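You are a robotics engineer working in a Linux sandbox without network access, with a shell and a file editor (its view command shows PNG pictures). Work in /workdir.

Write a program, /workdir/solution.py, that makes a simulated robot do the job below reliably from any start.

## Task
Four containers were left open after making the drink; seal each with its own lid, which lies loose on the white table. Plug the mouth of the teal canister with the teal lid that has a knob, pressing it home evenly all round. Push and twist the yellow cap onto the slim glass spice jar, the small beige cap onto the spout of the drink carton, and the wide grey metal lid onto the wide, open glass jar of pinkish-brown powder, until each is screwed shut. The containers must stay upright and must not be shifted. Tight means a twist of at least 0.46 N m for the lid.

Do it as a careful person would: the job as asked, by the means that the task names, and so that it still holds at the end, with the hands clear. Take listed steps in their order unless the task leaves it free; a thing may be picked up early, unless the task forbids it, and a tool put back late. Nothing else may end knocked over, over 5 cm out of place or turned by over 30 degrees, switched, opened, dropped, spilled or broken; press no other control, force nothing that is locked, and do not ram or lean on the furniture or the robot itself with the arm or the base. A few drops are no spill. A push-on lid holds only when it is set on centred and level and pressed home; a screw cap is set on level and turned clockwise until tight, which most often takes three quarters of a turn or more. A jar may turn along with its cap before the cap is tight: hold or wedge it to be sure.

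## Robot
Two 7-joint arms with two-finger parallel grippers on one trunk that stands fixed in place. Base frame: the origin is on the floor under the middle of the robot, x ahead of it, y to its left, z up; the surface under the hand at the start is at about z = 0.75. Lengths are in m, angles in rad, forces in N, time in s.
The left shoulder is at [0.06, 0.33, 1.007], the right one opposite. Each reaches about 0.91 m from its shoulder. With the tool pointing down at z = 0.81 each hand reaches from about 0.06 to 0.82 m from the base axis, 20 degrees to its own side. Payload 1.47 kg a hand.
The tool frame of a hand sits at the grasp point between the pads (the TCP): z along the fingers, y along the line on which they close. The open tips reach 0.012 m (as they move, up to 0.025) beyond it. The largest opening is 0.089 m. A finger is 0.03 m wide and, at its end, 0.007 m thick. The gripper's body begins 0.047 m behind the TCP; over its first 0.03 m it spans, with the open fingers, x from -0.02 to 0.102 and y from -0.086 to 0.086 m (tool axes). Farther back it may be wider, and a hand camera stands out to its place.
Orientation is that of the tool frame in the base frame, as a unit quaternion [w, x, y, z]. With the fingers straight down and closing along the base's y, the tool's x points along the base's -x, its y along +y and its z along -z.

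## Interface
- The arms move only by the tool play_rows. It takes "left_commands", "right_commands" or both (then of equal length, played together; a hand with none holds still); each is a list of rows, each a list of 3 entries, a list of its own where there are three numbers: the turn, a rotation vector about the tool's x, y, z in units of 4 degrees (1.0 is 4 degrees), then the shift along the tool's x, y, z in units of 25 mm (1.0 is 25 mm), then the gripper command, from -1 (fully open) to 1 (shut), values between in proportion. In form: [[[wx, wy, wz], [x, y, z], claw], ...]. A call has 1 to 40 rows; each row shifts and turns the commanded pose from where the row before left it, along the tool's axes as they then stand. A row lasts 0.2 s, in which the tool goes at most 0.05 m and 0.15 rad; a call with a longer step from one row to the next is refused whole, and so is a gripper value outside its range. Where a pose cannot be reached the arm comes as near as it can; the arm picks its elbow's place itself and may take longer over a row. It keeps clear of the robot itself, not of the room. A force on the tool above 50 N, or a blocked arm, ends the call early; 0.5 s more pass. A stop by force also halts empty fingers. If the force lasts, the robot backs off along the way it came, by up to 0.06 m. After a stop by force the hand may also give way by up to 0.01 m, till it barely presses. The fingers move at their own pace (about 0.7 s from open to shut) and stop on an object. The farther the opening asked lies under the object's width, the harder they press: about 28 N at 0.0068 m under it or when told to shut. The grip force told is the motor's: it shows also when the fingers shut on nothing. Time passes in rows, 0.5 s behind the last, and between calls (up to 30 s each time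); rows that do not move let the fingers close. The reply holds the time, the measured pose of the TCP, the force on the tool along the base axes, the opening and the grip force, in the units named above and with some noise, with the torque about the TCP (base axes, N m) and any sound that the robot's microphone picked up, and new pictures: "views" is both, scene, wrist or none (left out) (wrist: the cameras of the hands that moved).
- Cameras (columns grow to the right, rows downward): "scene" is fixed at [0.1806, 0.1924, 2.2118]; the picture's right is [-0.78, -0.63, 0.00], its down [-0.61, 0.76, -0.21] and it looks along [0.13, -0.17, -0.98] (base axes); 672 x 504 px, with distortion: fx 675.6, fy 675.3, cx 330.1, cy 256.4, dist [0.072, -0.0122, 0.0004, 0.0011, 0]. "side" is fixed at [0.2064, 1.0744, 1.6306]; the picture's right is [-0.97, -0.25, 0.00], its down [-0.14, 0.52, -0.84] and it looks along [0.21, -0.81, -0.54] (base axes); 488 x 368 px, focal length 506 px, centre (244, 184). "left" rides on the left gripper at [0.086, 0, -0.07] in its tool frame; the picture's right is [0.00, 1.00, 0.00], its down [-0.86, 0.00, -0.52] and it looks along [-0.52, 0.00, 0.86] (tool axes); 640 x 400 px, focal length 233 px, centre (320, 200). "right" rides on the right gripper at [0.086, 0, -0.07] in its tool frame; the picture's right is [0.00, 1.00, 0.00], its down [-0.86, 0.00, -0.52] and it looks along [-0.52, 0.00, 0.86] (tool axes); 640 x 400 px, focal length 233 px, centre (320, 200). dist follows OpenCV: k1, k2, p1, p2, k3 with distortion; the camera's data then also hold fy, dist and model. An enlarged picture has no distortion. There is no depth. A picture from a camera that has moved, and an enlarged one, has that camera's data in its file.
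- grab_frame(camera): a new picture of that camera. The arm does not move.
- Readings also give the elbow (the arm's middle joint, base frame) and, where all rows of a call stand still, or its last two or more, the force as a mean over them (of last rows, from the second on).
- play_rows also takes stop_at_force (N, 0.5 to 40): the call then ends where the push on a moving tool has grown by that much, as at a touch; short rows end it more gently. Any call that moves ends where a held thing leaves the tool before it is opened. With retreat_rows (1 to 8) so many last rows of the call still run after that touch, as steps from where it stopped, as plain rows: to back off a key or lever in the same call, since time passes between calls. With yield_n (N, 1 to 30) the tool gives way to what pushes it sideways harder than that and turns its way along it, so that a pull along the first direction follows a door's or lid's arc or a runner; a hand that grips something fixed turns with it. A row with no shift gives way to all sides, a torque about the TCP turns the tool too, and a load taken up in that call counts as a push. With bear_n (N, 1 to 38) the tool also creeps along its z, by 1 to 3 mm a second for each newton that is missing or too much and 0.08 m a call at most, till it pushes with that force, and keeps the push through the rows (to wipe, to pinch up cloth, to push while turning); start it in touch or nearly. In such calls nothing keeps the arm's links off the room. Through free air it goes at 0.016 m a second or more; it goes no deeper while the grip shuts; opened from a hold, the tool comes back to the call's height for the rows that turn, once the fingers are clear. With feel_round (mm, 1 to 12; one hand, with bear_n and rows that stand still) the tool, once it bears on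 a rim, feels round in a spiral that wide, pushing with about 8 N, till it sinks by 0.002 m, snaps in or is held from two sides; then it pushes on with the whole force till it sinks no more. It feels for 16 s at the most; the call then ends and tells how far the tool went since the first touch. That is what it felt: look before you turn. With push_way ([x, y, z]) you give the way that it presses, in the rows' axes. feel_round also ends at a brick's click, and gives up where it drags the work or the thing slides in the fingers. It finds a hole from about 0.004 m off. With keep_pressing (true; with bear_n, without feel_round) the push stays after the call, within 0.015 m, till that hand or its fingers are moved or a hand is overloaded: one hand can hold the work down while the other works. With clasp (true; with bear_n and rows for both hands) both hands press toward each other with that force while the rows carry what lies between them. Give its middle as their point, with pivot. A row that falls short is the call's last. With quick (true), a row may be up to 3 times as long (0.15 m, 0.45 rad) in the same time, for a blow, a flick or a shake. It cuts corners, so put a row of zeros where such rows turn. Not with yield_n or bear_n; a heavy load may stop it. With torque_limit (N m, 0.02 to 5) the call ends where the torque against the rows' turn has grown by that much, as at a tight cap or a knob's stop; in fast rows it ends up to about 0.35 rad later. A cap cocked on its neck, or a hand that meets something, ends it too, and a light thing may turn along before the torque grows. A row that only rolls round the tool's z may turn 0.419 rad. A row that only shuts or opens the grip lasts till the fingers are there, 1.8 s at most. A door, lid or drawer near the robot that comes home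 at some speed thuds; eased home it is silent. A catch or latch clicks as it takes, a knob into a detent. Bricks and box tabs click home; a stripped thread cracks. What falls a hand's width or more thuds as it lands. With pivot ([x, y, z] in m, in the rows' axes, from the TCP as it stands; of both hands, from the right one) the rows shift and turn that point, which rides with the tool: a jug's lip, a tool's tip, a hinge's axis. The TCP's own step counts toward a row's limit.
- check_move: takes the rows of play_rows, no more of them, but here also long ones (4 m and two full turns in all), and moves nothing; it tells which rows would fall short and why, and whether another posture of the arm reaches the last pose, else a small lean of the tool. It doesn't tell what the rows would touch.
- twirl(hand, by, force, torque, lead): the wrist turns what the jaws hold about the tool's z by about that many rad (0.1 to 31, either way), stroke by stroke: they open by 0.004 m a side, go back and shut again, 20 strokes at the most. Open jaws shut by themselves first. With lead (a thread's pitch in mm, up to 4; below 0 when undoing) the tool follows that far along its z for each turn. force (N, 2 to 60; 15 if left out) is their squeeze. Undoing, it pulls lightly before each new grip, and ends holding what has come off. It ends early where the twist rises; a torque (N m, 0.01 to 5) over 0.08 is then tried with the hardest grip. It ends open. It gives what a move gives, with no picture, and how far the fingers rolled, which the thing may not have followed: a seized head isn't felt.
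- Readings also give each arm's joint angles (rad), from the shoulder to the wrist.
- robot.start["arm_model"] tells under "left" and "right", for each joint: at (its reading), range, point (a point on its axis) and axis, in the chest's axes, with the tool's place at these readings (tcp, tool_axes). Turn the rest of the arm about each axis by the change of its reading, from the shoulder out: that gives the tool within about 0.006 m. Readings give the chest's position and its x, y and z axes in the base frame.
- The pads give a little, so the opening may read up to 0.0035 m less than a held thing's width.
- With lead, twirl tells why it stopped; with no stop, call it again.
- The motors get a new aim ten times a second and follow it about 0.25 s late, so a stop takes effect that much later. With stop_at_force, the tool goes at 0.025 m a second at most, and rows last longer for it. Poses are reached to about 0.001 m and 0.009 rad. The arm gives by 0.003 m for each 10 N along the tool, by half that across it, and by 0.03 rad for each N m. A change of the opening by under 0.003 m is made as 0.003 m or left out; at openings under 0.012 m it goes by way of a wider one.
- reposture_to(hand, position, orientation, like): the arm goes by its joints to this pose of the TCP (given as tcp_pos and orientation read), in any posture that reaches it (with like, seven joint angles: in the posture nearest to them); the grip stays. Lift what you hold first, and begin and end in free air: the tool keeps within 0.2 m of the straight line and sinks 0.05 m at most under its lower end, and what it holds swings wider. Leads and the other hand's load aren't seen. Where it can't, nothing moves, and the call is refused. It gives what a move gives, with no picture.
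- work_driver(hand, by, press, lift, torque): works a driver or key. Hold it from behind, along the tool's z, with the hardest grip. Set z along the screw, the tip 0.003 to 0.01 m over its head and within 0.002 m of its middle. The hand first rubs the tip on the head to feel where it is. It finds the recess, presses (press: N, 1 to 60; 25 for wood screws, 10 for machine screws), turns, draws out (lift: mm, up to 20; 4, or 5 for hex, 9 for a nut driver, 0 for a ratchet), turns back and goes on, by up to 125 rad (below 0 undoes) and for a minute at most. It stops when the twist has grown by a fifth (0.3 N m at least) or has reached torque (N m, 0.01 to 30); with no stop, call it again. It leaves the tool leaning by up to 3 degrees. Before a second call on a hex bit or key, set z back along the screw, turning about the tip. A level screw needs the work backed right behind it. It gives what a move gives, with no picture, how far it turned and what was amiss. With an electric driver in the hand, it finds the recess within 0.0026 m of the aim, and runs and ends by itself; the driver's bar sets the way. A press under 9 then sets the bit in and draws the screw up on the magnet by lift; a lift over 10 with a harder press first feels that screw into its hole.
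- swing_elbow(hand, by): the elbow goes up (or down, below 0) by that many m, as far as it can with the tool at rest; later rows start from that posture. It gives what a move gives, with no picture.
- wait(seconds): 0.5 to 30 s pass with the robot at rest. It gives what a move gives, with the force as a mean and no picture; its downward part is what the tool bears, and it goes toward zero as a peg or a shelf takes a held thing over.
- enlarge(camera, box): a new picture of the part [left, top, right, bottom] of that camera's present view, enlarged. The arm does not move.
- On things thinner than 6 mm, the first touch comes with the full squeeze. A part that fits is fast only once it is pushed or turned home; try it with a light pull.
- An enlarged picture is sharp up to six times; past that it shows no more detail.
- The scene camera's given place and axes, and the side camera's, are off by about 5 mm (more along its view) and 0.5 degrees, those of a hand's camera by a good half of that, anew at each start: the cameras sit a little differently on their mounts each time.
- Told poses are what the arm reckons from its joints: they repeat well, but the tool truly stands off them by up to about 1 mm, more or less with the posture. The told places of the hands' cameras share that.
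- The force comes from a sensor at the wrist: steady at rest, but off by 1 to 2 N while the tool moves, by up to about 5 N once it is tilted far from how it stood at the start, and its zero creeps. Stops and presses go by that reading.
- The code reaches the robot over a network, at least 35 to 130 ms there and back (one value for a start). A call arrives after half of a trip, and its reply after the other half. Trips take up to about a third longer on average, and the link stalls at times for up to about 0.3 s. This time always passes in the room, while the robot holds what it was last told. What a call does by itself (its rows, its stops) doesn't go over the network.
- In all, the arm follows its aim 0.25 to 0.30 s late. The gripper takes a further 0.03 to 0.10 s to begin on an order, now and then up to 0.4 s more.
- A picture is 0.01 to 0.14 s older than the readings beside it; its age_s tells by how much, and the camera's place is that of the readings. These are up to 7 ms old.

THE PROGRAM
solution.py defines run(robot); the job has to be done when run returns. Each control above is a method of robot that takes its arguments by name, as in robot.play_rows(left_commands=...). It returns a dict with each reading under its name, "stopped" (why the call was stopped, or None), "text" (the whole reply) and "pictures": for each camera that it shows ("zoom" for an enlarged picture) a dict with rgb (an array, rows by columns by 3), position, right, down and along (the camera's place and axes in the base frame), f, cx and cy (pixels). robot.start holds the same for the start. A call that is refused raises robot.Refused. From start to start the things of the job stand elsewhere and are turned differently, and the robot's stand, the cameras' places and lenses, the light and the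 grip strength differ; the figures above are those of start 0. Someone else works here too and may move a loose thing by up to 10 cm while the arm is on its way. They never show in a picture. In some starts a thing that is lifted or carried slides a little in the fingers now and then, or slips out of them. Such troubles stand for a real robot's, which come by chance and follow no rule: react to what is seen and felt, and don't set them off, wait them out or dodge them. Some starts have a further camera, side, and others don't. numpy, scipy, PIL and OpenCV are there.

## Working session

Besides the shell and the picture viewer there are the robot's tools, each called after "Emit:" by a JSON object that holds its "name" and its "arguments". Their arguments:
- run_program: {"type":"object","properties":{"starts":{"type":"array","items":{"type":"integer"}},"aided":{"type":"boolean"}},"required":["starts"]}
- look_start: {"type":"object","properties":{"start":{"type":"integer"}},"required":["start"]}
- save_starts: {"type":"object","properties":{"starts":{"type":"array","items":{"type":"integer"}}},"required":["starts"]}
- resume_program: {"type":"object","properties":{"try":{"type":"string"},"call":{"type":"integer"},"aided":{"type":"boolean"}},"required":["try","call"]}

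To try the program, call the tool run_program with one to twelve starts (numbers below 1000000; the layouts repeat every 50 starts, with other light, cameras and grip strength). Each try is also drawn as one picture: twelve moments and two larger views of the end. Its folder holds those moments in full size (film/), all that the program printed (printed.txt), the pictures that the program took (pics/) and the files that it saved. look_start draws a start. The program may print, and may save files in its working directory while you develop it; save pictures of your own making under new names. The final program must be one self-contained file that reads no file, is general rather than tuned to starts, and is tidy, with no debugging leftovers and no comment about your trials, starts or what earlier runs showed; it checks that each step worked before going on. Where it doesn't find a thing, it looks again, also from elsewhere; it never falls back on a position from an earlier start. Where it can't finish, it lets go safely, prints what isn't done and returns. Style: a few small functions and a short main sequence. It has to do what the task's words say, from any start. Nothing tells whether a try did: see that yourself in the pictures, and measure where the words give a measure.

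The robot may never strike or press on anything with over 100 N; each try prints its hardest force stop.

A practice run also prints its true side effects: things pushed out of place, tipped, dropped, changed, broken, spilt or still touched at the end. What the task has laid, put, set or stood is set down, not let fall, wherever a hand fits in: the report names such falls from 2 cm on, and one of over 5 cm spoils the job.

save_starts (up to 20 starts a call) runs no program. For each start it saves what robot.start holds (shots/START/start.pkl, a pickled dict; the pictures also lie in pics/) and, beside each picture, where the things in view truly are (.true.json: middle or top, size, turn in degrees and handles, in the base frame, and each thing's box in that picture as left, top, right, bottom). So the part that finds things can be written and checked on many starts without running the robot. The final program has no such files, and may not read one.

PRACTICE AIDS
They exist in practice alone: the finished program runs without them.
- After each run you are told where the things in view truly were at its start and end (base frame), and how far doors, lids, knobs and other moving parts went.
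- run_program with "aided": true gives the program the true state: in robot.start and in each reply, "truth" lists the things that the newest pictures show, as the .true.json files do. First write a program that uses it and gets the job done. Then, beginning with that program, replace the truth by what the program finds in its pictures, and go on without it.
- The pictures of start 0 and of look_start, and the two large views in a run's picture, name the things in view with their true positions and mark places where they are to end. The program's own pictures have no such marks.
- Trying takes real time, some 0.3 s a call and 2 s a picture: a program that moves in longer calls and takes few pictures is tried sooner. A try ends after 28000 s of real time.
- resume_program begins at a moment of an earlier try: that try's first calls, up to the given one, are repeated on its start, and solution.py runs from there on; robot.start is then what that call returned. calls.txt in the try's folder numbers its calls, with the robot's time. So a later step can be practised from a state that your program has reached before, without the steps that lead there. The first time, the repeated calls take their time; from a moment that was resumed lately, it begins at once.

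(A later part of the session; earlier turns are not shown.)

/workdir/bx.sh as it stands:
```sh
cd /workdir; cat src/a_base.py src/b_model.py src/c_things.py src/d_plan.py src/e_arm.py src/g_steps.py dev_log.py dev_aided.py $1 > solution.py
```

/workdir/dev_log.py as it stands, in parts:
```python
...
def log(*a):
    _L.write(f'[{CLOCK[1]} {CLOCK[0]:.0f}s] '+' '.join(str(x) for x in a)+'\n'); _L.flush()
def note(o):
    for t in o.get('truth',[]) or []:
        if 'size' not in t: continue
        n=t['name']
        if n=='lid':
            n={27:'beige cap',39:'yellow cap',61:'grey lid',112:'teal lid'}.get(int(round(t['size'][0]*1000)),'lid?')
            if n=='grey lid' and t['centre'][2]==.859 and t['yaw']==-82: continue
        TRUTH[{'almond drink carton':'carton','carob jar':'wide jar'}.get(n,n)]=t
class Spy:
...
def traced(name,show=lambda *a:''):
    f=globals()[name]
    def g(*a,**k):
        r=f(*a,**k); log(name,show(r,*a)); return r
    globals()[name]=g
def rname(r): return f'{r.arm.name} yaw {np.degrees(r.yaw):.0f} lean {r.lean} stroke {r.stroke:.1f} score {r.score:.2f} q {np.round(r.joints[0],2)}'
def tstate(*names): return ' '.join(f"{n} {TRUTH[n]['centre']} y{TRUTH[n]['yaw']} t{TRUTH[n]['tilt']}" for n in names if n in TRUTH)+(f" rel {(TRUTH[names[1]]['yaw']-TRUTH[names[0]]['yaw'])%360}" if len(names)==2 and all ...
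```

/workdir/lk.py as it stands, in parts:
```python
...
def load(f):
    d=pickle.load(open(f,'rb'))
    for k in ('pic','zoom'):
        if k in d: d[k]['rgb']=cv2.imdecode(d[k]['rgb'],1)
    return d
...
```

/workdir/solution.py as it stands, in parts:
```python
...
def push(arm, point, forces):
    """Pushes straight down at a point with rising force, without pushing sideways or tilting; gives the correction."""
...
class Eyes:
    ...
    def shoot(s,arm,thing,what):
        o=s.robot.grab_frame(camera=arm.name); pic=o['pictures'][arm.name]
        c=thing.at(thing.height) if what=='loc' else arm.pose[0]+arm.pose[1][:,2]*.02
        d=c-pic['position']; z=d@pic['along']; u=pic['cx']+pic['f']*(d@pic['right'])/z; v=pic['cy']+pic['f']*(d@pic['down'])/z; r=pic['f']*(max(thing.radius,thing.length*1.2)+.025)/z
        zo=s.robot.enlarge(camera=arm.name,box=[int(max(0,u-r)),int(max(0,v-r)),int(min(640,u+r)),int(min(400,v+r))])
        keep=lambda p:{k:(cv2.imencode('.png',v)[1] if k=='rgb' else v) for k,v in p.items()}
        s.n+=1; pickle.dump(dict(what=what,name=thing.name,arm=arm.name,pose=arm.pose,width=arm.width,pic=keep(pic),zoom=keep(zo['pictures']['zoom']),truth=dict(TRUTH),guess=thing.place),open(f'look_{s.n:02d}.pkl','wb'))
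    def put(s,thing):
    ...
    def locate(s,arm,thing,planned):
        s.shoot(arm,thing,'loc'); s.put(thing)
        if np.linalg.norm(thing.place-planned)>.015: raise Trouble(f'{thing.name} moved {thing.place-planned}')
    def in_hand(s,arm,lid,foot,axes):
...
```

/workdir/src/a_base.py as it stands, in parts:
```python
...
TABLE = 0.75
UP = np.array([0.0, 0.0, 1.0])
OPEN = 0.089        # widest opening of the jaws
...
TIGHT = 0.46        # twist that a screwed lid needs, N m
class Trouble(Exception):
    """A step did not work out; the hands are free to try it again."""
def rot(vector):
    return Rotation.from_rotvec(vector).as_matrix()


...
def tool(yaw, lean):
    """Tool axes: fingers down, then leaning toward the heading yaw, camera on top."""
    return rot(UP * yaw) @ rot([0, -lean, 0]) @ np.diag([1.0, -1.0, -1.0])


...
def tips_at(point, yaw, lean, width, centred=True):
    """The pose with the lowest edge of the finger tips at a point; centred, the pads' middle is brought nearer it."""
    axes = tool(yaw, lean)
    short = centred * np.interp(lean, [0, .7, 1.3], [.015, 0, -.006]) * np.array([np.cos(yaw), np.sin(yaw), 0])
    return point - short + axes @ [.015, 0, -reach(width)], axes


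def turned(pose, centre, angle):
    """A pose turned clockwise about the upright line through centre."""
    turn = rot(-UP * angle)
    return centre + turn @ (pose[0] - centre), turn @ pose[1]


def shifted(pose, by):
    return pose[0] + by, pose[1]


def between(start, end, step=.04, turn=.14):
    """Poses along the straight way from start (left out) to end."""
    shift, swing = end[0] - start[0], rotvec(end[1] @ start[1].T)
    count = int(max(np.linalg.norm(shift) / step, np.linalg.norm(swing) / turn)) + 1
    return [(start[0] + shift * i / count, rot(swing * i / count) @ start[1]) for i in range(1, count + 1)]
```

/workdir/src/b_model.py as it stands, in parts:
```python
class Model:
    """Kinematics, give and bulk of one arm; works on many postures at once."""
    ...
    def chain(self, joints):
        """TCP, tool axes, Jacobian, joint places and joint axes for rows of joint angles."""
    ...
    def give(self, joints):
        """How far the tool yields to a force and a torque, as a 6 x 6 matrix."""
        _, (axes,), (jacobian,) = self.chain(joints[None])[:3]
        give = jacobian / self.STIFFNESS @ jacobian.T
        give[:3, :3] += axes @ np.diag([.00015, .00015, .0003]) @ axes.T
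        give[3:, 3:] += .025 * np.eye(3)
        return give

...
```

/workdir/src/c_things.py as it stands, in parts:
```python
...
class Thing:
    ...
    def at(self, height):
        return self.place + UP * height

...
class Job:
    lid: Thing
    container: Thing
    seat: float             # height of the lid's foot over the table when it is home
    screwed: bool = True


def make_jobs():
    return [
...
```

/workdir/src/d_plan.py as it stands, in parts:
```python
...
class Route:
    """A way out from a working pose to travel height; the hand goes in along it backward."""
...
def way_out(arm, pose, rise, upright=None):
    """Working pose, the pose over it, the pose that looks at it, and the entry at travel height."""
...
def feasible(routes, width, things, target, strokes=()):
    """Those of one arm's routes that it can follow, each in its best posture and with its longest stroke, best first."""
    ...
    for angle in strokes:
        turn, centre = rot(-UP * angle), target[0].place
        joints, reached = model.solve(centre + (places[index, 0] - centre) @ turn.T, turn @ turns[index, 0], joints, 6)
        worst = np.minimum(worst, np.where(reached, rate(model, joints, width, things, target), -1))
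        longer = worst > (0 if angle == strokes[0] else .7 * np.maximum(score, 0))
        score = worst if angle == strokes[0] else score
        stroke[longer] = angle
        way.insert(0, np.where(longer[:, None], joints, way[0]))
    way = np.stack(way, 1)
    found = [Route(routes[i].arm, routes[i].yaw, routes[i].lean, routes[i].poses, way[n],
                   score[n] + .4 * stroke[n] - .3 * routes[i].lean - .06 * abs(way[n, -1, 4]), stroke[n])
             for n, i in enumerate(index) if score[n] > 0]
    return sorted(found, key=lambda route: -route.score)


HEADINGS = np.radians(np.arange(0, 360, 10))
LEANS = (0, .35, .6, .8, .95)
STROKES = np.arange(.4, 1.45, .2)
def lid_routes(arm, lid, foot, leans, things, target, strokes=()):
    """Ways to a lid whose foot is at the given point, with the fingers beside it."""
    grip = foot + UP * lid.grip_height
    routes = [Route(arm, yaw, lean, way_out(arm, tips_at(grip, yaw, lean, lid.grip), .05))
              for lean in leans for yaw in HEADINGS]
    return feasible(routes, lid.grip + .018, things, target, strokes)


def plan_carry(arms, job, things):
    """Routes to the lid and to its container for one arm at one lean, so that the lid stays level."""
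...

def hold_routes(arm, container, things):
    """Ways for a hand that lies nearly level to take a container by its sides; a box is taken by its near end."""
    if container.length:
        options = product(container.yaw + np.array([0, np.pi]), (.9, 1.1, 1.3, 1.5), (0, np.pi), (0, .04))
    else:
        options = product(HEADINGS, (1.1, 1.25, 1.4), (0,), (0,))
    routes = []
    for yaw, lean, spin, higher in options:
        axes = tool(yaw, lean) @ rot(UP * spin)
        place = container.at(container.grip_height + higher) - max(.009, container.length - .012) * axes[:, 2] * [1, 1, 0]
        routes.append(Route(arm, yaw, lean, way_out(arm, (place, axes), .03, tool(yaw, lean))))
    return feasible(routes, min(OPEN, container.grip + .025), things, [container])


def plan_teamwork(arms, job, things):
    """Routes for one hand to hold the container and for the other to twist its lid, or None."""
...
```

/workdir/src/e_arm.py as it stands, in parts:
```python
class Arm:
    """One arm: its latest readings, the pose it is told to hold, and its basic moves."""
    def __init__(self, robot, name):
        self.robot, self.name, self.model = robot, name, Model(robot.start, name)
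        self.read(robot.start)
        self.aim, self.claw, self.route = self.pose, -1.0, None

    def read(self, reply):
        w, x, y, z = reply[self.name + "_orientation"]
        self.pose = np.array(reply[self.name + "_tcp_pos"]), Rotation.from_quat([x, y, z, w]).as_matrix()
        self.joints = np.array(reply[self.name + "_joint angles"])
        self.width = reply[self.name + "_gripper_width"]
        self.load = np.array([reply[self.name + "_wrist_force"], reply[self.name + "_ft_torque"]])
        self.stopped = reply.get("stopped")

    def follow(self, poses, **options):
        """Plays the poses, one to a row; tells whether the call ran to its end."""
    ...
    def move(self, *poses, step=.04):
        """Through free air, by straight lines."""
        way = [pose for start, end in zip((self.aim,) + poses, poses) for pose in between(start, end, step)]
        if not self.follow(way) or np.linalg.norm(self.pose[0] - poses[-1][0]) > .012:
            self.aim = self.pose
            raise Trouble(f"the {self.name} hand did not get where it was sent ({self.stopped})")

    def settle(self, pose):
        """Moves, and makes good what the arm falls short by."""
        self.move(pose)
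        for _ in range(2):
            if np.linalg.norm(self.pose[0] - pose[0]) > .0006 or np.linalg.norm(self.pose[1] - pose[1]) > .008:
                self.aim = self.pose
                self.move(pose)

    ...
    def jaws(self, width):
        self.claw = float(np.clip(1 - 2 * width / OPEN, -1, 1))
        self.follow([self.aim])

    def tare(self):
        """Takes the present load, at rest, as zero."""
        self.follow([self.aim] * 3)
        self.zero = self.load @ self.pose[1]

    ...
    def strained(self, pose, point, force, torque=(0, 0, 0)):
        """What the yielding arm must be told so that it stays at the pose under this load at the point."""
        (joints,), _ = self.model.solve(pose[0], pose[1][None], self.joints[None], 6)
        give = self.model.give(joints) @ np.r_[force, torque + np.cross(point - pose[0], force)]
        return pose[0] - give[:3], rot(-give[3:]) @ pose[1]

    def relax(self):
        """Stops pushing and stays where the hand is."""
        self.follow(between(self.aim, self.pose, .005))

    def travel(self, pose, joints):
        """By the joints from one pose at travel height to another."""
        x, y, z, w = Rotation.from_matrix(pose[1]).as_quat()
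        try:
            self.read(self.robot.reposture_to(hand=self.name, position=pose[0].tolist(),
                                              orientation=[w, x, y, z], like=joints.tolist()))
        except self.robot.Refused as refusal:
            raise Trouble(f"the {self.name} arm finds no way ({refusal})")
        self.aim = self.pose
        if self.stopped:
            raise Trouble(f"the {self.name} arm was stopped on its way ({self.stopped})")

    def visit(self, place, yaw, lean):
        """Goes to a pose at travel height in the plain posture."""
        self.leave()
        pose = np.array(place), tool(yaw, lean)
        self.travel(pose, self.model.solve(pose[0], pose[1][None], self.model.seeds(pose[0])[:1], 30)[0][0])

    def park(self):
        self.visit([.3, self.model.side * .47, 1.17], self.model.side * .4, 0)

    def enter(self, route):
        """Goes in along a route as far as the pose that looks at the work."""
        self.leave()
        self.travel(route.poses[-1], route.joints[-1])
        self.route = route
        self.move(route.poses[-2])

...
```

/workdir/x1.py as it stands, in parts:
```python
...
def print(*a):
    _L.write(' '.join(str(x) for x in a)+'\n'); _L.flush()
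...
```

View /workdir/v/fing.png

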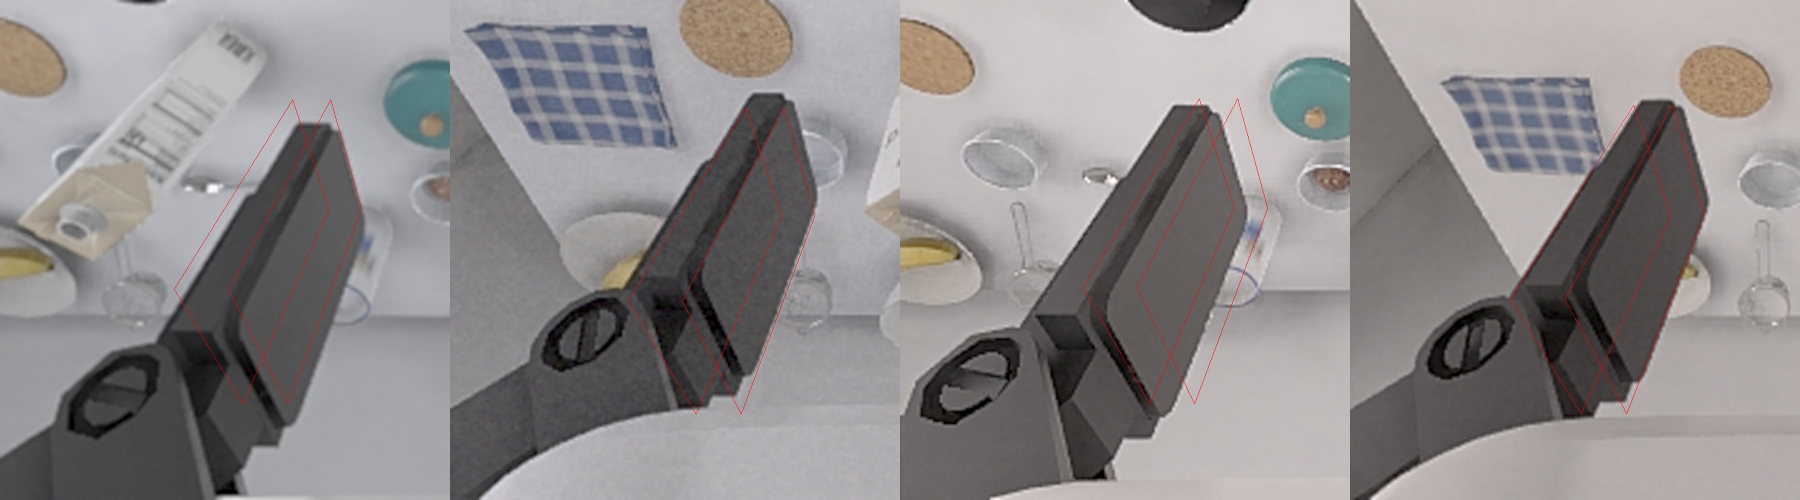

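```bash
cd /workdir && mkdir -p old && cp -r src old/src1 && python - <<'EOF'
import re
s=open('src/d_plan.py').read()
s=s.replace('''score[n] + .4 * stroke[n] - .3 * routes[i].lean - .06 * abs(way[n, -1, 4]), stroke[n])
             for n, i in enumerate(index) if score[n] > 0]''','''score[n] + .4 * stroke[n] - .3 * routes[i].lean - wound[n], stroke[n])
             for n, i in enumerate(index) if score[n] > 0]''')
s=s.replace('''    way = np.stack(way, 1)
''','''    way = np.stack(way, 1)
    wound = np.abs(way[:, -1, [2, 4]]) @ [.1, .06]
''')
s=s.replace('''def hold_routes(''','''def press_routes(arms, job, things):
    """Ways for a level hand to lay the knuckles of its fingers across a lid that is on its container, best first."""
    lid, found = job.lid, []
    for arm in arms:
        routes = []
        for yaw in np.radians(np.arange(-90, 91, 5)):
            axes = tool(yaw, 1.55)
            pose = lid.at(lid.height) + axes @ [.017, 0, .014], axes
            routes.append(Route(arm, yaw, 0, way_out(arm, pose, .03, tool(yaw, .5))))
        found += feasible(routes, lid.grip - .023, things, [job.container, lid], (.15, .3))
    return sorted(found, key=lambda route: -route.score)


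def hold_routes(''')
s=s.replace("options = product(HEADINGS, (1.1, 1.25, 1.4), (0,), (0,))","options = product(np.radians(np.arange(-100, 101, 10)), (1.1, 1.25, 1.4), (0,), (0,))")
open('src/d_plan.py','w').write(s)

s=open('src/e_arm.py').read()
s=s.replace('''        self.robot, self.name, self.model = robot, name, Model(robot.start, name)
        self.read(robot.start)
        self.aim, self.claw, self.route = self.pose, -1.0, None
''','''        self.robot, self.name, self.model = robot, name, Model(robot.start, name)
        self.claw, self.route, self.snapped, self.zero = -1.0, None, False, np.zeros((2, 3))
        self.read(robot.start)
        self.aim = self.pose
''')
s=s.replace('''        self.stopped = reply.get("stopped")
''','''        self.stopped = reply.get("stopped")
        self.snapped |= "heard: snap" in reply.get("text", "")
''')
a=s.index('    def travel('); b=s.index('    def visit(')
s=s[:a]+'''    def reposture(self, pose, joints):
        """By the joints to a pose; tells whether the arm found a way."""
        x, y, z, w = Rotation.from_matrix(pose[1]).as_quat()
        try:
            self.read(self.robot.reposture_to(hand=self.name, position=pose[0].tolist(),
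                                              orientation=[w, x, y, z], like=joints.tolist()))
        except self.robot.Refused:
            return False
        self.aim = self.pose
        return not self.stopped

    def travel(self, pose, joints):
        """From one pose at travel height to another; if need be by way of an upright upper arm, where it unwinds."""
        if self.reposture(pose, joints):
            return
        first, _, third, _, roll, bend, spin = self.joints
        heading = np.angle(np.exp(1j * (first + third)))
        for step in ([first, 0, third, 1.3, roll, bend, spin], [heading, 0, 0, 1.3, roll, bend, spin],
                     [heading, 0, 0, 1.3, 0, 1.5, 0]):
            (place,), (axes,) = self.model.chain(np.array([step]))[:2]
            self.reposture((place, axes), np.array(step))
        if not self.reposture(pose, joints):
            raise Trouble(f"the {self.name} arm finds no way")

'''+s[b:]
s=s.replace('''    def tare(self):''','''    def holds(self, thing):
        return self.claw == 1 and abs(self.width + .001 - thing.grip) < .004

    def release(self):
        """Stops pushing, and opens the jaws if they were told to grip."""
        self.relax()
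        if self.claw == 1:
            self.jaws(self.width + .018)

    def tare(self):''')
open('src/e_arm.py','w').write(s)

s=open('src/c_things.py').read()
s=s.replace("    screwed: bool = True\n","    screwed: bool = True\n    placed: bool = False    # the lid is on its container\n    done: bool = False\n")
open('src/c_things.py','w').write(s)
EOF
cat > src/g_steps.py <<'EOF'
SEARCH = [np.zeros(3)] + [radius * rot(UP * angle)[0] for radius, count in ((.002, 6), (.004, 10))
                          for angle in np.linspace(0, 2 * np.pi, count, endpoint=False)]


def grip_pose(route, lid):
    return tips_at(lid.at(lid.grip_height), route.yaw, route.lean, lid.grip)


def grasp(arm, thing, pose):
    """Goes down to a pose with open jaws and shuts them on the thing."""
    arm.settle(shifted(pose, UP * .025))
    if arm.feel(pose) > .003:
        raise Trouble(f"the hand met something on its way down to the {thing.name}")
    shut(arm, thing)


def shut(arm, thing):
    arm.jaws(0)
    if not arm.holds(thing):
        raise Trouble(f"the fingers did not close on the {thing.name}")


def take(route, lid, eyes):
    """Looks at a lid from afar and from close by, and grips it; gives the place of its foot in the hand."""
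    arm = route.arm
    arm.enter(route)
    arm.jaws(lid.grip + .018)
    eyes.locate(arm, lid)
    arm.move(shifted(grip_pose(route, lid), UP * .05))
    eyes.locate(arm, lid)
    grasp(arm, lid, grip_pose(route, lid))
    return (lid.place - arm.pose[0]) @ arm.pose[1]


def set_on(route, job, foot, eyes):
    """Lowers the held lid level onto its container, and tries all round until it sinks over the rim."""
    arm, lid, container = route.arm, job.lid, job.container
    depth = container.height - job.seat
    arm.enter(route)
    for offsets in (SEARCH[:7], SEARCH):
        eyes.locate(arm, container)
        foot, axes = eyes.in_hand(arm, lid, foot, route.poses[0][1])
        home = container.at(job.seat) - axes @ foot, axes
        arm.move(shifted(home, UP * (depth + .03)))
        for offset in offsets:
            arm.settle(shifted(home, offset + UP * (depth + .004)))
            arm.feel(shifted(home, offset - UP * .004), 4.0, .002)
            if not arm.holds(lid):
                raise Trouble(f"the {lid.name} has slipped")
            if arm.pose[0][2] - home[0][2] < .002 + depth * .45:
                container.place[:2] = (arm.pose[0] + arm.pose[1] @ foot)[:2]
                lid.place, job.placed = container.at(job.seat), True
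                return
        arm.move(shifted(home, UP * (depth + .03)), route.poses[2])
    raise Trouble(f"the {lid.name} does not go onto the {container.name}")


def carry(arms, job, things, eyes):
    """Brings a lid from the table onto its container; where that fails it is laid back."""
    pick, put = plan_carry(arms, job, things)
    foot, arm = take(pick, job.lid, eyes), pick.arm
    try:
        set_on(put, job, foot, eyes)
    except Trouble:
        if arm.holds(job.lid):
            arm.enter(pick)
            arm.move(shifted(grip_pose(pick, job.lid), UP * .025))
            arm.feel(shifted(grip_pose(pick, job.lid), UP * -.008))
        raise
    return put


def twist(route, lid, force, least, most, goal=0.0):
    """Pushes on the gripped lid and turns it stroke by stroke, by least to most rad; tells if the twist met the goal."""
    arm, centre, done, torque = route.arm, lid.at(lid.height), 0.0, 0.0
    while True:
        arm.tare()
        start, angle = arm.pose, 0.0
        way = between(arm.aim, arm.strained(start, centre, UP * force), .005)
        while angle < route.stroke - .03 and done < most and (torque < goal or done < least):
            step = min(max(np.clip((goal + .05 - torque) / 1.8, .06, .27), least - done), route.stroke - angle)
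            way += [arm.strained(turned(start, centre, part), centre, UP * force)
                    for part in np.linspace(angle, angle + step, int(step / .08) + 2)[1:]]
            if not arm.follow(way + way[-1:] * 3):
                raise Trouble(f"the twist on the {lid.name} was stopped ({arm.stopped})")
            angle, done, torque, way = angle + step, done + step, arm.felt(centre)[1][2], []
        arm.relax()
        arm.jaws(lid.grip + .014)
        if done >= most or (torque >= goal and done >= least):
            return torque >= goal
        pose = grip_pose(route, lid)
        arm.move(*[turned(pose, centre, part) for part in np.linspace(angle, 0, int(angle / .139) + 2)])
        arm.settle(pose)
        shut(arm, lid)


def find_seated(arm, job, eyes):
    """Backs off from a lid that is on its container and checks where the two stand."""
    arm.move(shifted(arm.pose, UP * .05))
    try:
        eyes.locate(arm, job.lid)
    except Trouble:
        job.placed = False
        raise
    job.container.place = job.lid.at(-job.seat)
    if job.container.length:
        eyes.find_yaw(arm, job.container)


def tighten_held(hold, turn, job, eyes):
    """One hand holds the container while the other twists the lid; tells whether it is tight."""
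    lid, container, holder = job.lid, job.container, hold.arm
    turn.arm.park()
    holder.enter(hold)
    holder.jaws(container.grip + .025)
    eyes.locate(holder, lid)
    grasp(holder, container, shifted(hold.poses[0], lid.at(-job.seat) - container.place))
    take(turn, lid, eyes)
    tight = twist(turn, lid, 0, 0, 6.5, TIGHT + .07)
    turn.arm.park()
    return tight


def touch(arm, pose):
    """Comes down on something that should be felt at the pose; gives how much higher it is."""
    arm.settle(shifted(pose, UP * .008))
    arm.tare()
    if arm.feel(shifted(pose, UP * -.007), step=.002) < .002:
        raise Trouble("there is nothing under the hand")
    return arm.pose[0][2] - pose[0][2]


def press(arm, point, peak, angle=0.0):
    """Presses straight down at a point, for a moment with the peak force, and turns about it meanwhile.

    The arm yields sideways too, so its aim is corrected at a lower force first, until the push is plumb and even.
    Gives the twist that is felt afterwards for each newton of push.
    """
    pose, extra = arm.pose, np.zeros((2, 3))
    heading = np.cross(pose[1][:, 1], UP)

    def aim(force, part):
        turn = rot(-UP * part)
        return arm.strained(turned(pose, point, part), point, UP * force + turn @ extra[0], turn @ extra[1])

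    def play(way):
        if not arm.follow(between(arm.aim, way[0], .005) + way[1:] + way[-1:] * 3):
            raise Trouble(f"the push was stopped ({arm.stopped})")
        return arm.felt(point)

    steady = min(.028 / arm.model.give(arm.joints)[2, 2], 34)
    for force in (14, steady, steady):
        felt, torque = play([aim(force, 0)])
        extra += [UP * force - felt, -(torque @ heading) * heading]
    if abs(torque @ heading) > .015 * steady or felt[2] < .7 * steady:
        raise Trouble("the hand does not bear evenly")
    rise = np.linspace(steady, peak, 4)
    felt, torque = play([aim(force, 0) for force in rise] + [aim(peak, part) for part in np.linspace(0, angle, 12)] +
                        [aim(force, angle) for force in rise[::-1]] + [aim(steady, angle * 1.15)])
    arm.relax()
    return torque[2] / felt[2]


def tighten_pressed(route, job):
    """Pins the container to the table with a level hand on its lid and twists; tells whether the lid is tight."""
    arm, lid, peak = route.arm, job.lid, 45.5
    arm.enter(route)
    arm.jaws(lid.grip - .023)
    arm.move(route.poses[1])
    for attempt in range(4):
        touch(arm, route.poses[0])
        # The container creeps round before the twist is read, so three quarters of it are left to be felt.
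        tight = press(arm, lid.at(lid.height), peak, min(route.stroke, .22)) * peak > .75 * TIGHT
        arm.move(shifted(arm.pose, UP * .008))
        if tight and attempt:
            break
    return tight


def screw_shut(arms, job, things, eyes, route):
    """Runs a screw lid down with the hand that grips it, and tightens it; tells whether it is tight."""
    lid, container = job.lid, job.container
    wide = container.radius > .03 and not container.length
    if wide and press_routes(arms, job, things) or not plan_teamwork(arms, job, things):
        if container.length:
            return twist(route, lid, 18, 3.6, 6.5, TIGHT)
        twist(route, lid, 15, 3.8, 5.8, 3.7 * container.radius)
        find_seated(route.arm, job, eyes)
        for press_route in press_routes(arms, job, things)[:1]:
            if press_route.arm is not route.arm:
                route.arm.park()
            return tighten_pressed(press_route, job)
    else:
        twist(route, lid, 8, 3.8, 3.8)
        find_seated(route.arm, job, eyes)
    route.arm.park()
    team = plan_teamwork(arms, job, things)
    return bool(team) and tighten_held(*team, job, eyes)


def press_home(arms, job, things, eyes, route):
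    """Presses on the knob of a push-on lid with shut fingers; tells whether the lid is then right down."""
    arm, lid = route.arm, job.lid
    arm.release()
    find_seated(arm, job, eyes)
    arm.jaws(0)
    pose = tips_at(lid.at(lid.height), route.yaw, route.lean, 0, False)
    touch(arm, pose)
    press(arm, lid.at(lid.height), 42)
    return touch(arm, pose) < (.002 if arm.snapped else .001)


def regrip(arms, job, things, eyes):
    """Takes hold again of a lid that is already on its container."""
    routes = [route for arm in arms for route in
              lid_routes(arm, job.lid, job.lid.place, LEANS, things, [job.container, job.lid], STROKES)]
    if not routes:
        raise Trouble(f"no arm has room to reach the {job.lid.name}")
    route = max(routes, key=lambda option: option.score)
    take(route, job.lid, eyes)
    return route


def clear_hands(arms):
    """Lets go and takes the hands away, the higher one first."""
    for arm in sorted(arms, key=lambda each: -each.pose[0][2]):
        if arm.route:
            arm.release()
            arm.park()


def seal(arms, job, things, eyes):
    """One try at one container; tells whether it is shut."""
    try:
        route = (regrip if job.placed else carry)(arms, job, things, eyes)
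        return (screw_shut if job.screwed else press_home)(arms, job, things, eyes, route)
    finally:
        clear_hands(arms)


EOF
cat > dev_aided.py <<'EOF'
def keep(p): return {k:(cv2.imencode('.png',v)[1] if k=='rgb' else v) for k,v in p.items()}
OFFS={'yellow cap':(0,0),'beige cap':(-.07,-.5),'grey lid':(.08,.09),'teal lid':(.15,-.18)}
class Eyes:
    def __init__(s,robot): s.robot=robot; s.n=0
    def shoot(s,arm,thing,what,**more):
        o=s.robot.grab_frame(camera=arm.name); pic=o['pictures'][arm.name]
        c=thing.at(thing.height) if what!='held' else arm.pose[0]+arm.pose[1]@more['foot']+UP*thing.height/2
        d=c-pic['position']; z=d@pic['along']; u=pic['cx']+pic['f']*(d@pic['right'])/z; v=pic['cy']+pic['f']*(d@pic['down'])/z; r=pic['f']*(max(thing.radius,thing.length*1.2)+.025)/z
        zo=s.robot.enlarge(camera=arm.name,box=[int(np.clip(u-r,0,600)),int(np.clip(v-r,0,360)),int(np.clip(u+r,40,640)),int(np.clip(v+r,40,400))])
        s.n+=1; pickle.dump(dict(what=what,name=thing.name,arm=arm.name,pose=arm.pose,width=arm.width,pic=keep(pic),zoom=keep(zo['pictures']['zoom']),truth=dict(TRUTH),guess=thing.place.copy(),**more),open(f'look_{s.n:02d}.pkl','wb'))
    def put(s,thing):
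        t=TRUTH[thing.name]; thing.place=np.r_[t['centre'][:2],thing.place[2] if thing.place is not None else TABLE]; thing.yaw=np.radians(t['yaw'])
    def locate(s,arm,thing):
        planned=thing.place.copy(); s.shoot(arm,thing,'loc'); s.put(thing)
        if np.linalg.norm(thing.place-planned)>.015: raise Trouble(f'{thing.name} moved {thing.place-planned}')
    def find_yaw(s,arm,thing): s.shoot(arm,thing,'yaw'); s.put(thing)
    def in_hand(s,arm,lid,foot,axes):
        s.shoot(arm,lid,'held',foot=foot); t=TRUTH[lid.name]; f=(np.array(t['centre'])-UP*lid.height/2-arm.pose[0])@arm.pose[1]
        log('   in hand',(f-foot)*1000,'tilt',t['tilt']); return f,axes
    def survey(s,arms,things):
        out=[]
        for a in arms:
            a.jaws(OPEN)
            for i,(x,y,z,yaw,lean) in enumerate(((.4,.2,1.2,0,.5),(.64,.2,1.15,0,.6))):
                a.visit([x,y*a.model.side,z],yaw,lean); d=dict(arm=a.name,pose=a.pose,width=a.width,pic=keep(s.robot.grab_frame(camera=a.name)['pictures'][a.name]),tiles=[])
                if not s.n:
                    for box in ([0,0,320,200],[320,0,640,200],[0,200,320,400],[320,200,640,400])+([160,190,480,390],)*(i==0): d['tiles'].append(keep(s.robot.enlarge(camera=a.name,box=box)['pictures']['zoom']))
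                out.append(d)
            a.park()
        s.n+=1; pickle.dump(dict(views=out,truth=dict(TRUTH)),open(f'survey_{s.n:02d}.pkl','wb'))
        o=[np.array(TRUTH[n]['centre'][:2])-b for n,b in OFFS.items() if n in TRUTH][0]
        for n,b in OFFS.items(): TRUTH.setdefault(n,dict(centre=list(o+b)+[0],yaw=0,tilt=0))
        for t in things: s.put(t)
EOF
cat > dev_trace.py <<'EOF'
traced('plan_carry',lambda r,*a:'\n      '+rname(r[0])+'\n      '+rname(r[1]))
traced('tighten_held',lambda r,h,t,j,*a:f'{r} {tstate(j.container.name,j.lid.name)}\n      '+rname(h)+'\n      '+rname(t))
traced('tighten_pressed',lambda r,t,j,*a:f'{r} '+rname(t))
traced('set_on',lambda r,rt,j,*a:tstate(j.container.name))
def _tw(r,rt,lid,*a):
    rt.arm.robot.grab_frame(camera=rt.arm.name); return f'{r} {a} tq {rt.arm.last} '+tstate(PAIR[lid.name],lid.name)
PAIR={j.lid.name:j.container.name for j in make_jobs()}
traced('twist',_tw); traced('press_home',lambda r,*a:f'{r} snap {a[-1].arm.snapped} '+tstate('canister','teal lid'))
traced('touch',lambda r,*a:f'{r*1000:.1f}'); traced('press',lambda r,a,p,pk,*x:f'{r*pk:.2f}')
_felt=Arm.felt
def felt(s,p):
    r=_felt(s,p); s.last=(getattr(s,'last',[])+[round(float(r[1][2]),2)])[-6:]; return r
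Arm.felt=felt
_feel=Arm.feel
def feel(s,p,force=3.0,step=.004):
    r=_feel(s,p,force,step)
    if force==4: log('   peck',f'{(s.pose[0][2]-p[0][2])*1000-4:.1f}')
    return r
Arm.feel=feel
EOF
cat > dev_run.py <<'EOF'
def run(robot):
    robot=Spy(robot); arms=[Arm(robot,'left'),Arm(robot,'right')]; eyes=Eyes(robot)
    jobs=make_jobs(); things=[t for j in jobs for t in (j.lid,j.container)]
    eyes.survey(arms,things)
    for j in jobs:
        if ONLY and j.lid.name not in ONLY: continue
        for attempt in range(3):
            try:
                if attempt: eyes.survey(arms,[t for k in jobs if not k.placed for t in (k.lid,k.container)])
                j.done=seal(arms,j,things,eyes); log('JOB',j.lid.name,j.done); break
            except Trouble as e: log('TROUBLE',e,tstate(j.container.name,j.lid.name))
            except Exception: log(traceback.format_exc()); return
EOF
cat > build_aided.sh <<'EOF'
cd /workdir; cat src/a_base.py src/b_model.py src/c_things.py src/d_plan.py src/e_arm.py src/g_steps.py dev_log.py dev_aided.py dev_trace.py dev_run.py > solution.py; echo "ONLY=${1:-[]}" >> solution.py
EOF
sh build_aided.sh; python - <<'EOF'
exec(''.join(open(f'/workdir/src/{n}.py').read() for n in ('a_base','b_model','c_things','d_plan')))
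import pickle
m=Model(pickle.load(open('/workdir/shots/0/start.pkl','rb')),'left')
for q in ([0,0,0,1.3,0,1.5,0],[0,0,0,1.3,0,.1,0],[0,0,0,1.3,0,1.84,0]): r=m.chain(np.array([q],float)); print(r[0],r[1][0][:,2])
EOF
python -m pyflakes solution.py 2>/dev/null | head
```

```text
[[0.57602592 0.32967915 1.25929966]] [ 3.34850750e-01  1.79346767e-05 -9.42271179e-01]
[[0.65206726 0.32963363 1.58326729]] [ 9.85474476e-01 -2.48235162e-04  1.69823425e-01]
[[0.49812032 0.32970407 1.2197017 ]] [ 1.44684483e-03  1.16288965e-04 -9.99998947e-01]
```

```bash
cd /workdir && ls && wc -l src/*.py dev_*.py && cat src/a_base.py src/b_model.py src/c_things.py
```

```text
build_aided.sh
bx.sh
dev_aided.py
dev_f10.py
dev_f11.py
dev_f6.py
dev_f7.py
dev_f8.py
dev_f9.py
dev_log.py
dev_run.py
dev_trace.py
e1.py
e10.py
e11.py
e12.py
e13.py
e2.py
e3.py
e4.py
e5.py
e6.py
e7.py
e8.py
e9.py
f1.py
f2.py
f3.py
f4.py
f5.py
layouts.py
lg.sh
lgs.sh
lk.py
log.txt
mont.py
old
p1.py
p2.py
p3.py
p4.py
pics
runs
shots
solution.py
src
start0
t1.py
t2.py
t3.py
tab.py
tab2.py
v
x0.py
x1.py
   62 src/a_base.py
   67 src/b_model.py
   44 src/c_things.py
  151 src/d_plan.py
  134 src/e_arm.py
  240 src/g_steps.py
   33 dev_aided.py
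   41 dev_f10.py
   17 dev_f11.py
   21 dev_f6.py
   32 dev_f7.py
   29 dev_f8.py
   33 dev_f9.py
   34 dev_log.py
   12 dev_run.py
   19 dev_trace.py
  969 total
"""Seals the canister, the spice jar, the carton and the wide jar, each with its own lid."""
from dataclasses import dataclass
from itertools import product

import cv2
import numpy as np
from scipy.optimize import least_squares
from scipy.spatial.transform import Rotation

TABLE = 0.75
UP = np.array([0.0, 0.0, 1.0])
OPEN = 0.089        # widest opening of the jaws
TRAVEL = 1.11       # height of the TCP on the way between places
TIGHT = 0.46        # twist that a screwed lid needs, N m


class Trouble(Exception):
    """A step did not work out; the hands are free to try it again."""


def rot(vector):
    return Rotation.from_rotvec(vector).as_matrix()


def rotvec(matrix):
    return Rotation.from_matrix(matrix).as_rotvec()


def tool(yaw, lean):
    """Tool axes: fingers down, then leaning toward the heading yaw, camera on top."""
    return rot(UP * yaw) @ rot([0, -lean, 0]) @ np.diag([1.0, -1.0, -1.0])


def reach(width):
    """How far the finger tips stand beyond the TCP at an opening."""
    return np.interp(width, [0, .015, .027, .045, .061, .075, OPEN], [.0242, .0253, .025, .0235, .021, .017, .012])


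def tips_at(point, yaw, lean, width, centred=True):
    """The pose with the lowest edge of the finger tips at a point; centred, the pads' middle is brought nearer it."""
    axes = tool(yaw, lean)
    short = centred * np.interp(lean, [0, .7, 1.3], [.015, 0, -.006]) * np.array([np.cos(yaw), np.sin(yaw), 0])
    return point - short + axes @ [.015, 0, -reach(width)], axes


def turned(pose, centre, angle):
    """A pose turned clockwise about the upright line through centre."""
    turn = rot(-UP * angle)
    return centre + turn @ (pose[0] - centre), turn @ pose[1]


def shifted(pose, by):
    return pose[0] + by, pose[1]


def between(start, end, step=.04, turn=.14):
    """Poses along the straight way from start (left out) to end."""
    shift, swing = end[0] - start[0], rotvec(end[1] @ start[1].T)
    count = int(max(np.linalg.norm(shift) / step, np.linalg.norm(swing) / turn)) + 1
    return [(start[0] + shift * i / count, rot(swing * i / count) @ start[1]) for i in range(1, count + 1)]


class Model:
    """Kinematics, give and bulk of one arm; works on many postures at once."""
    STIFFNESS = np.array([1255, 1255, 700, 700, 700, 940, 940.0])
    # Balls that fill the hand (x, y, z, radius in tool axes) and how far each moves out with the opening.
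    HAND = np.array([[0, .012, -.012, .014, .5], [0, .018, -.035, .016, .5], [0, .028, -.06, .024, .38],
                     [0, .03, -.085, .028, 0], [0, .025, -.115, .036, 0], [.082, 0, -.066, .027, 0],
                     [.055, 0, -.115, .022, 0], [0, 0, -.155, .044, 0], [0, 0, -.2, .046, 0], [0, 0, -.247, .05, 0]])
    HAND = np.vstack([HAND[:5] * [1, -1, 1, 1, -1], HAND])

    def __init__(self, start, name):
        model = start["arm_model"][name]
        chest, axes = np.array(start["chest position"]), np.array(start["chest axes"])
        self.at, (self.low, self.high) = np.array(model["at"]), np.array(model["range"]).T
        self.points, self.axes = np.array(model["point"]) @ axes + chest, np.array(model["axis"]) @ axes
        self.axes /= np.linalg.norm(self.axes, axis=1, keepdims=True)
        self.tcp, self.tool = model["tcp"] @ axes + chest, rot(rotvec((model["tool_axes"] @ axes).T))
        self.shoulder, self.side = self.points[0], np.sign(self.points[0, 1])

    def chain(self, joints):
        """TCP, tool axes, Jacobian, joint places and joint axes for rows of joint angles."""
        turn, shift = np.tile(np.eye(3), (len(joints), 1, 1)), np.zeros((len(joints), 3))
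        points, axes = [], []
        for point, axis, angle in zip(self.points, self.axes, (joints - self.at).T):
            points.append(turn @ point + shift)
            axes.append(turn @ axis)
            turn = turn @ rot(angle[:, None] * axis)
            shift = points[-1] - turn @ point
        tcp, points, axes = turn @ self.tcp + shift, np.stack(points, 1), np.stack(axes, 1)
        jacobian = np.concatenate([np.cross(axes, tcp[:, None] - points), axes], 2).transpose(0, 2, 1)
        return tcp, turn @ self.tool, jacobian, points, axes

    def solve(self, places, turns, joints, rounds):
        """Joint angles near the given ones that reach the poses, and which of them do."""
        weight = np.array([1, 1, 1, .3, .3, .3])
        for _ in range(rounds):
            tcp, axes, jacobian = self.chain(joints)[:3]
            miss = weight * np.hstack([places - tcp, rotvec(turns @ axes.transpose(0, 2, 1))])
            jacobian = weight[:, None] * jacobian
            back = jacobian.transpose(0, 2, 1)
            step = (back @ np.linalg.solve(jacobian @ back + 1e-4 * np.eye(6), miss[..., None]))[..., 0]
            joints = np.clip(joints + step / np.maximum(1, np.abs(step).max(1, keepdims=True) / .5), self.low, self.high)
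        return joints, np.linalg.norm(miss, axis=1) < 5e-4

    def seeds(self, place):
        """Postures to start the search from: elbow up, the wrist rolled five ways."""
        heading = -self.side * np.arctan2(*(place - self.shoulder)[1::-1])
        return np.array([[heading, .3, 0, 1.6, roll, 1, spin] for roll, spin in
                         ((0, 0), (1.5, 1.5), (-1.5, -1.5), (2.6, 2.6), (-2.6, -2.6))])

    def give(self, joints):
        """How far the tool yields to a force and a torque, as a 6 x 6 matrix."""
        _, (axes,), (jacobian,) = self.chain(joints[None])[:3]
        give = jacobian / self.STIFFNESS @ jacobian.T
        give[:3, :3] += axes @ np.diag([.00015, .00015, .0003]) @ axes.T
        give[3:, 3:] += .025 * np.eye(3)
        return give

    def bulk(self, joints, width):
        """Centres and radii of balls that fill the hand and the forearm."""
        tcp, axes, _, points, joint_axes = self.chain(joints)
        hand = tcp[:, None] + (self.HAND[:, :3] + np.outer(self.HAND[:, 4], [0, width, 0])) @ axes.transpose(0, 2, 1)
        elbow, wrist, across = points[:, 3], points[:, 4], .045 * joint_axes[:, 5]
        forearm = [elbow + (wrist - elbow) * part for part in (0, .25, .5)]
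        forearm += [elbow + (wrist - elbow) * part + side * across for part in (.78, 1) for side in (-1, 1)]
        return np.concatenate([hand, np.stack(forearm, 1)], 1), np.r_[self.HAND[:, 3], .08, .075, .06, [.048] * 4]


@dataclass(eq=False)
class Thing:
    """A lid or a container: an upright body of known size, at the place where it was last seen."""
    name: str
    radius: float
    height: float
    grip: float             # width between the pads when it is held
    grip_height: float      # height over its foot of the finger tips (lids) or the TCP (containers)
    length: float = 0       # of a box, half its long side; radius is then half its short one
    place: np.ndarray = None
    yaw: float = 0

    def at(self, height):
        return self.place + UP * height

    def distance(self, points):
        """From points to the thing's outside."""
        x, y, z = np.moveaxis((points - self.place) @ rot(UP * self.yaw), -1, 0)
        if self.length:
            beside = np.hypot(np.maximum(np.abs(x) - self.length, 0), np.maximum(np.abs(y) - self.radius, 0))
        else:
            beside = np.maximum(np.hypot(x, y) - self.radius, 0)
        return np.hypot(beside, np.maximum(z - self.height, 0))


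@dataclass
class Job:
    lid: Thing
    container: Thing
    seat: float             # height of the lid's foot over the table when it is home
    screwed: bool = True
    placed: bool = False    # the lid is on its container
    done: bool = False


def make_jobs():
    return [
        Job(Thing("teal lid", .056, .044, .021, .029), Thing("canister", .053, .135, 0, 0), .121, False),
        Job(Thing("yellow cap", .0195, .018, .039, .002), Thing("spice jar", .0215, .1, .043, .045), .086),
        Job(Thing("beige cap", .0135, .011, .027, .002), Thing("carton", .0305, .203, .061, .12, .045), .1955),
        Job(Thing("grey lid", .0305, .015, .061, .002), Thing("wide jar", .036, .103, .072, .045), .0915),
    ]
```

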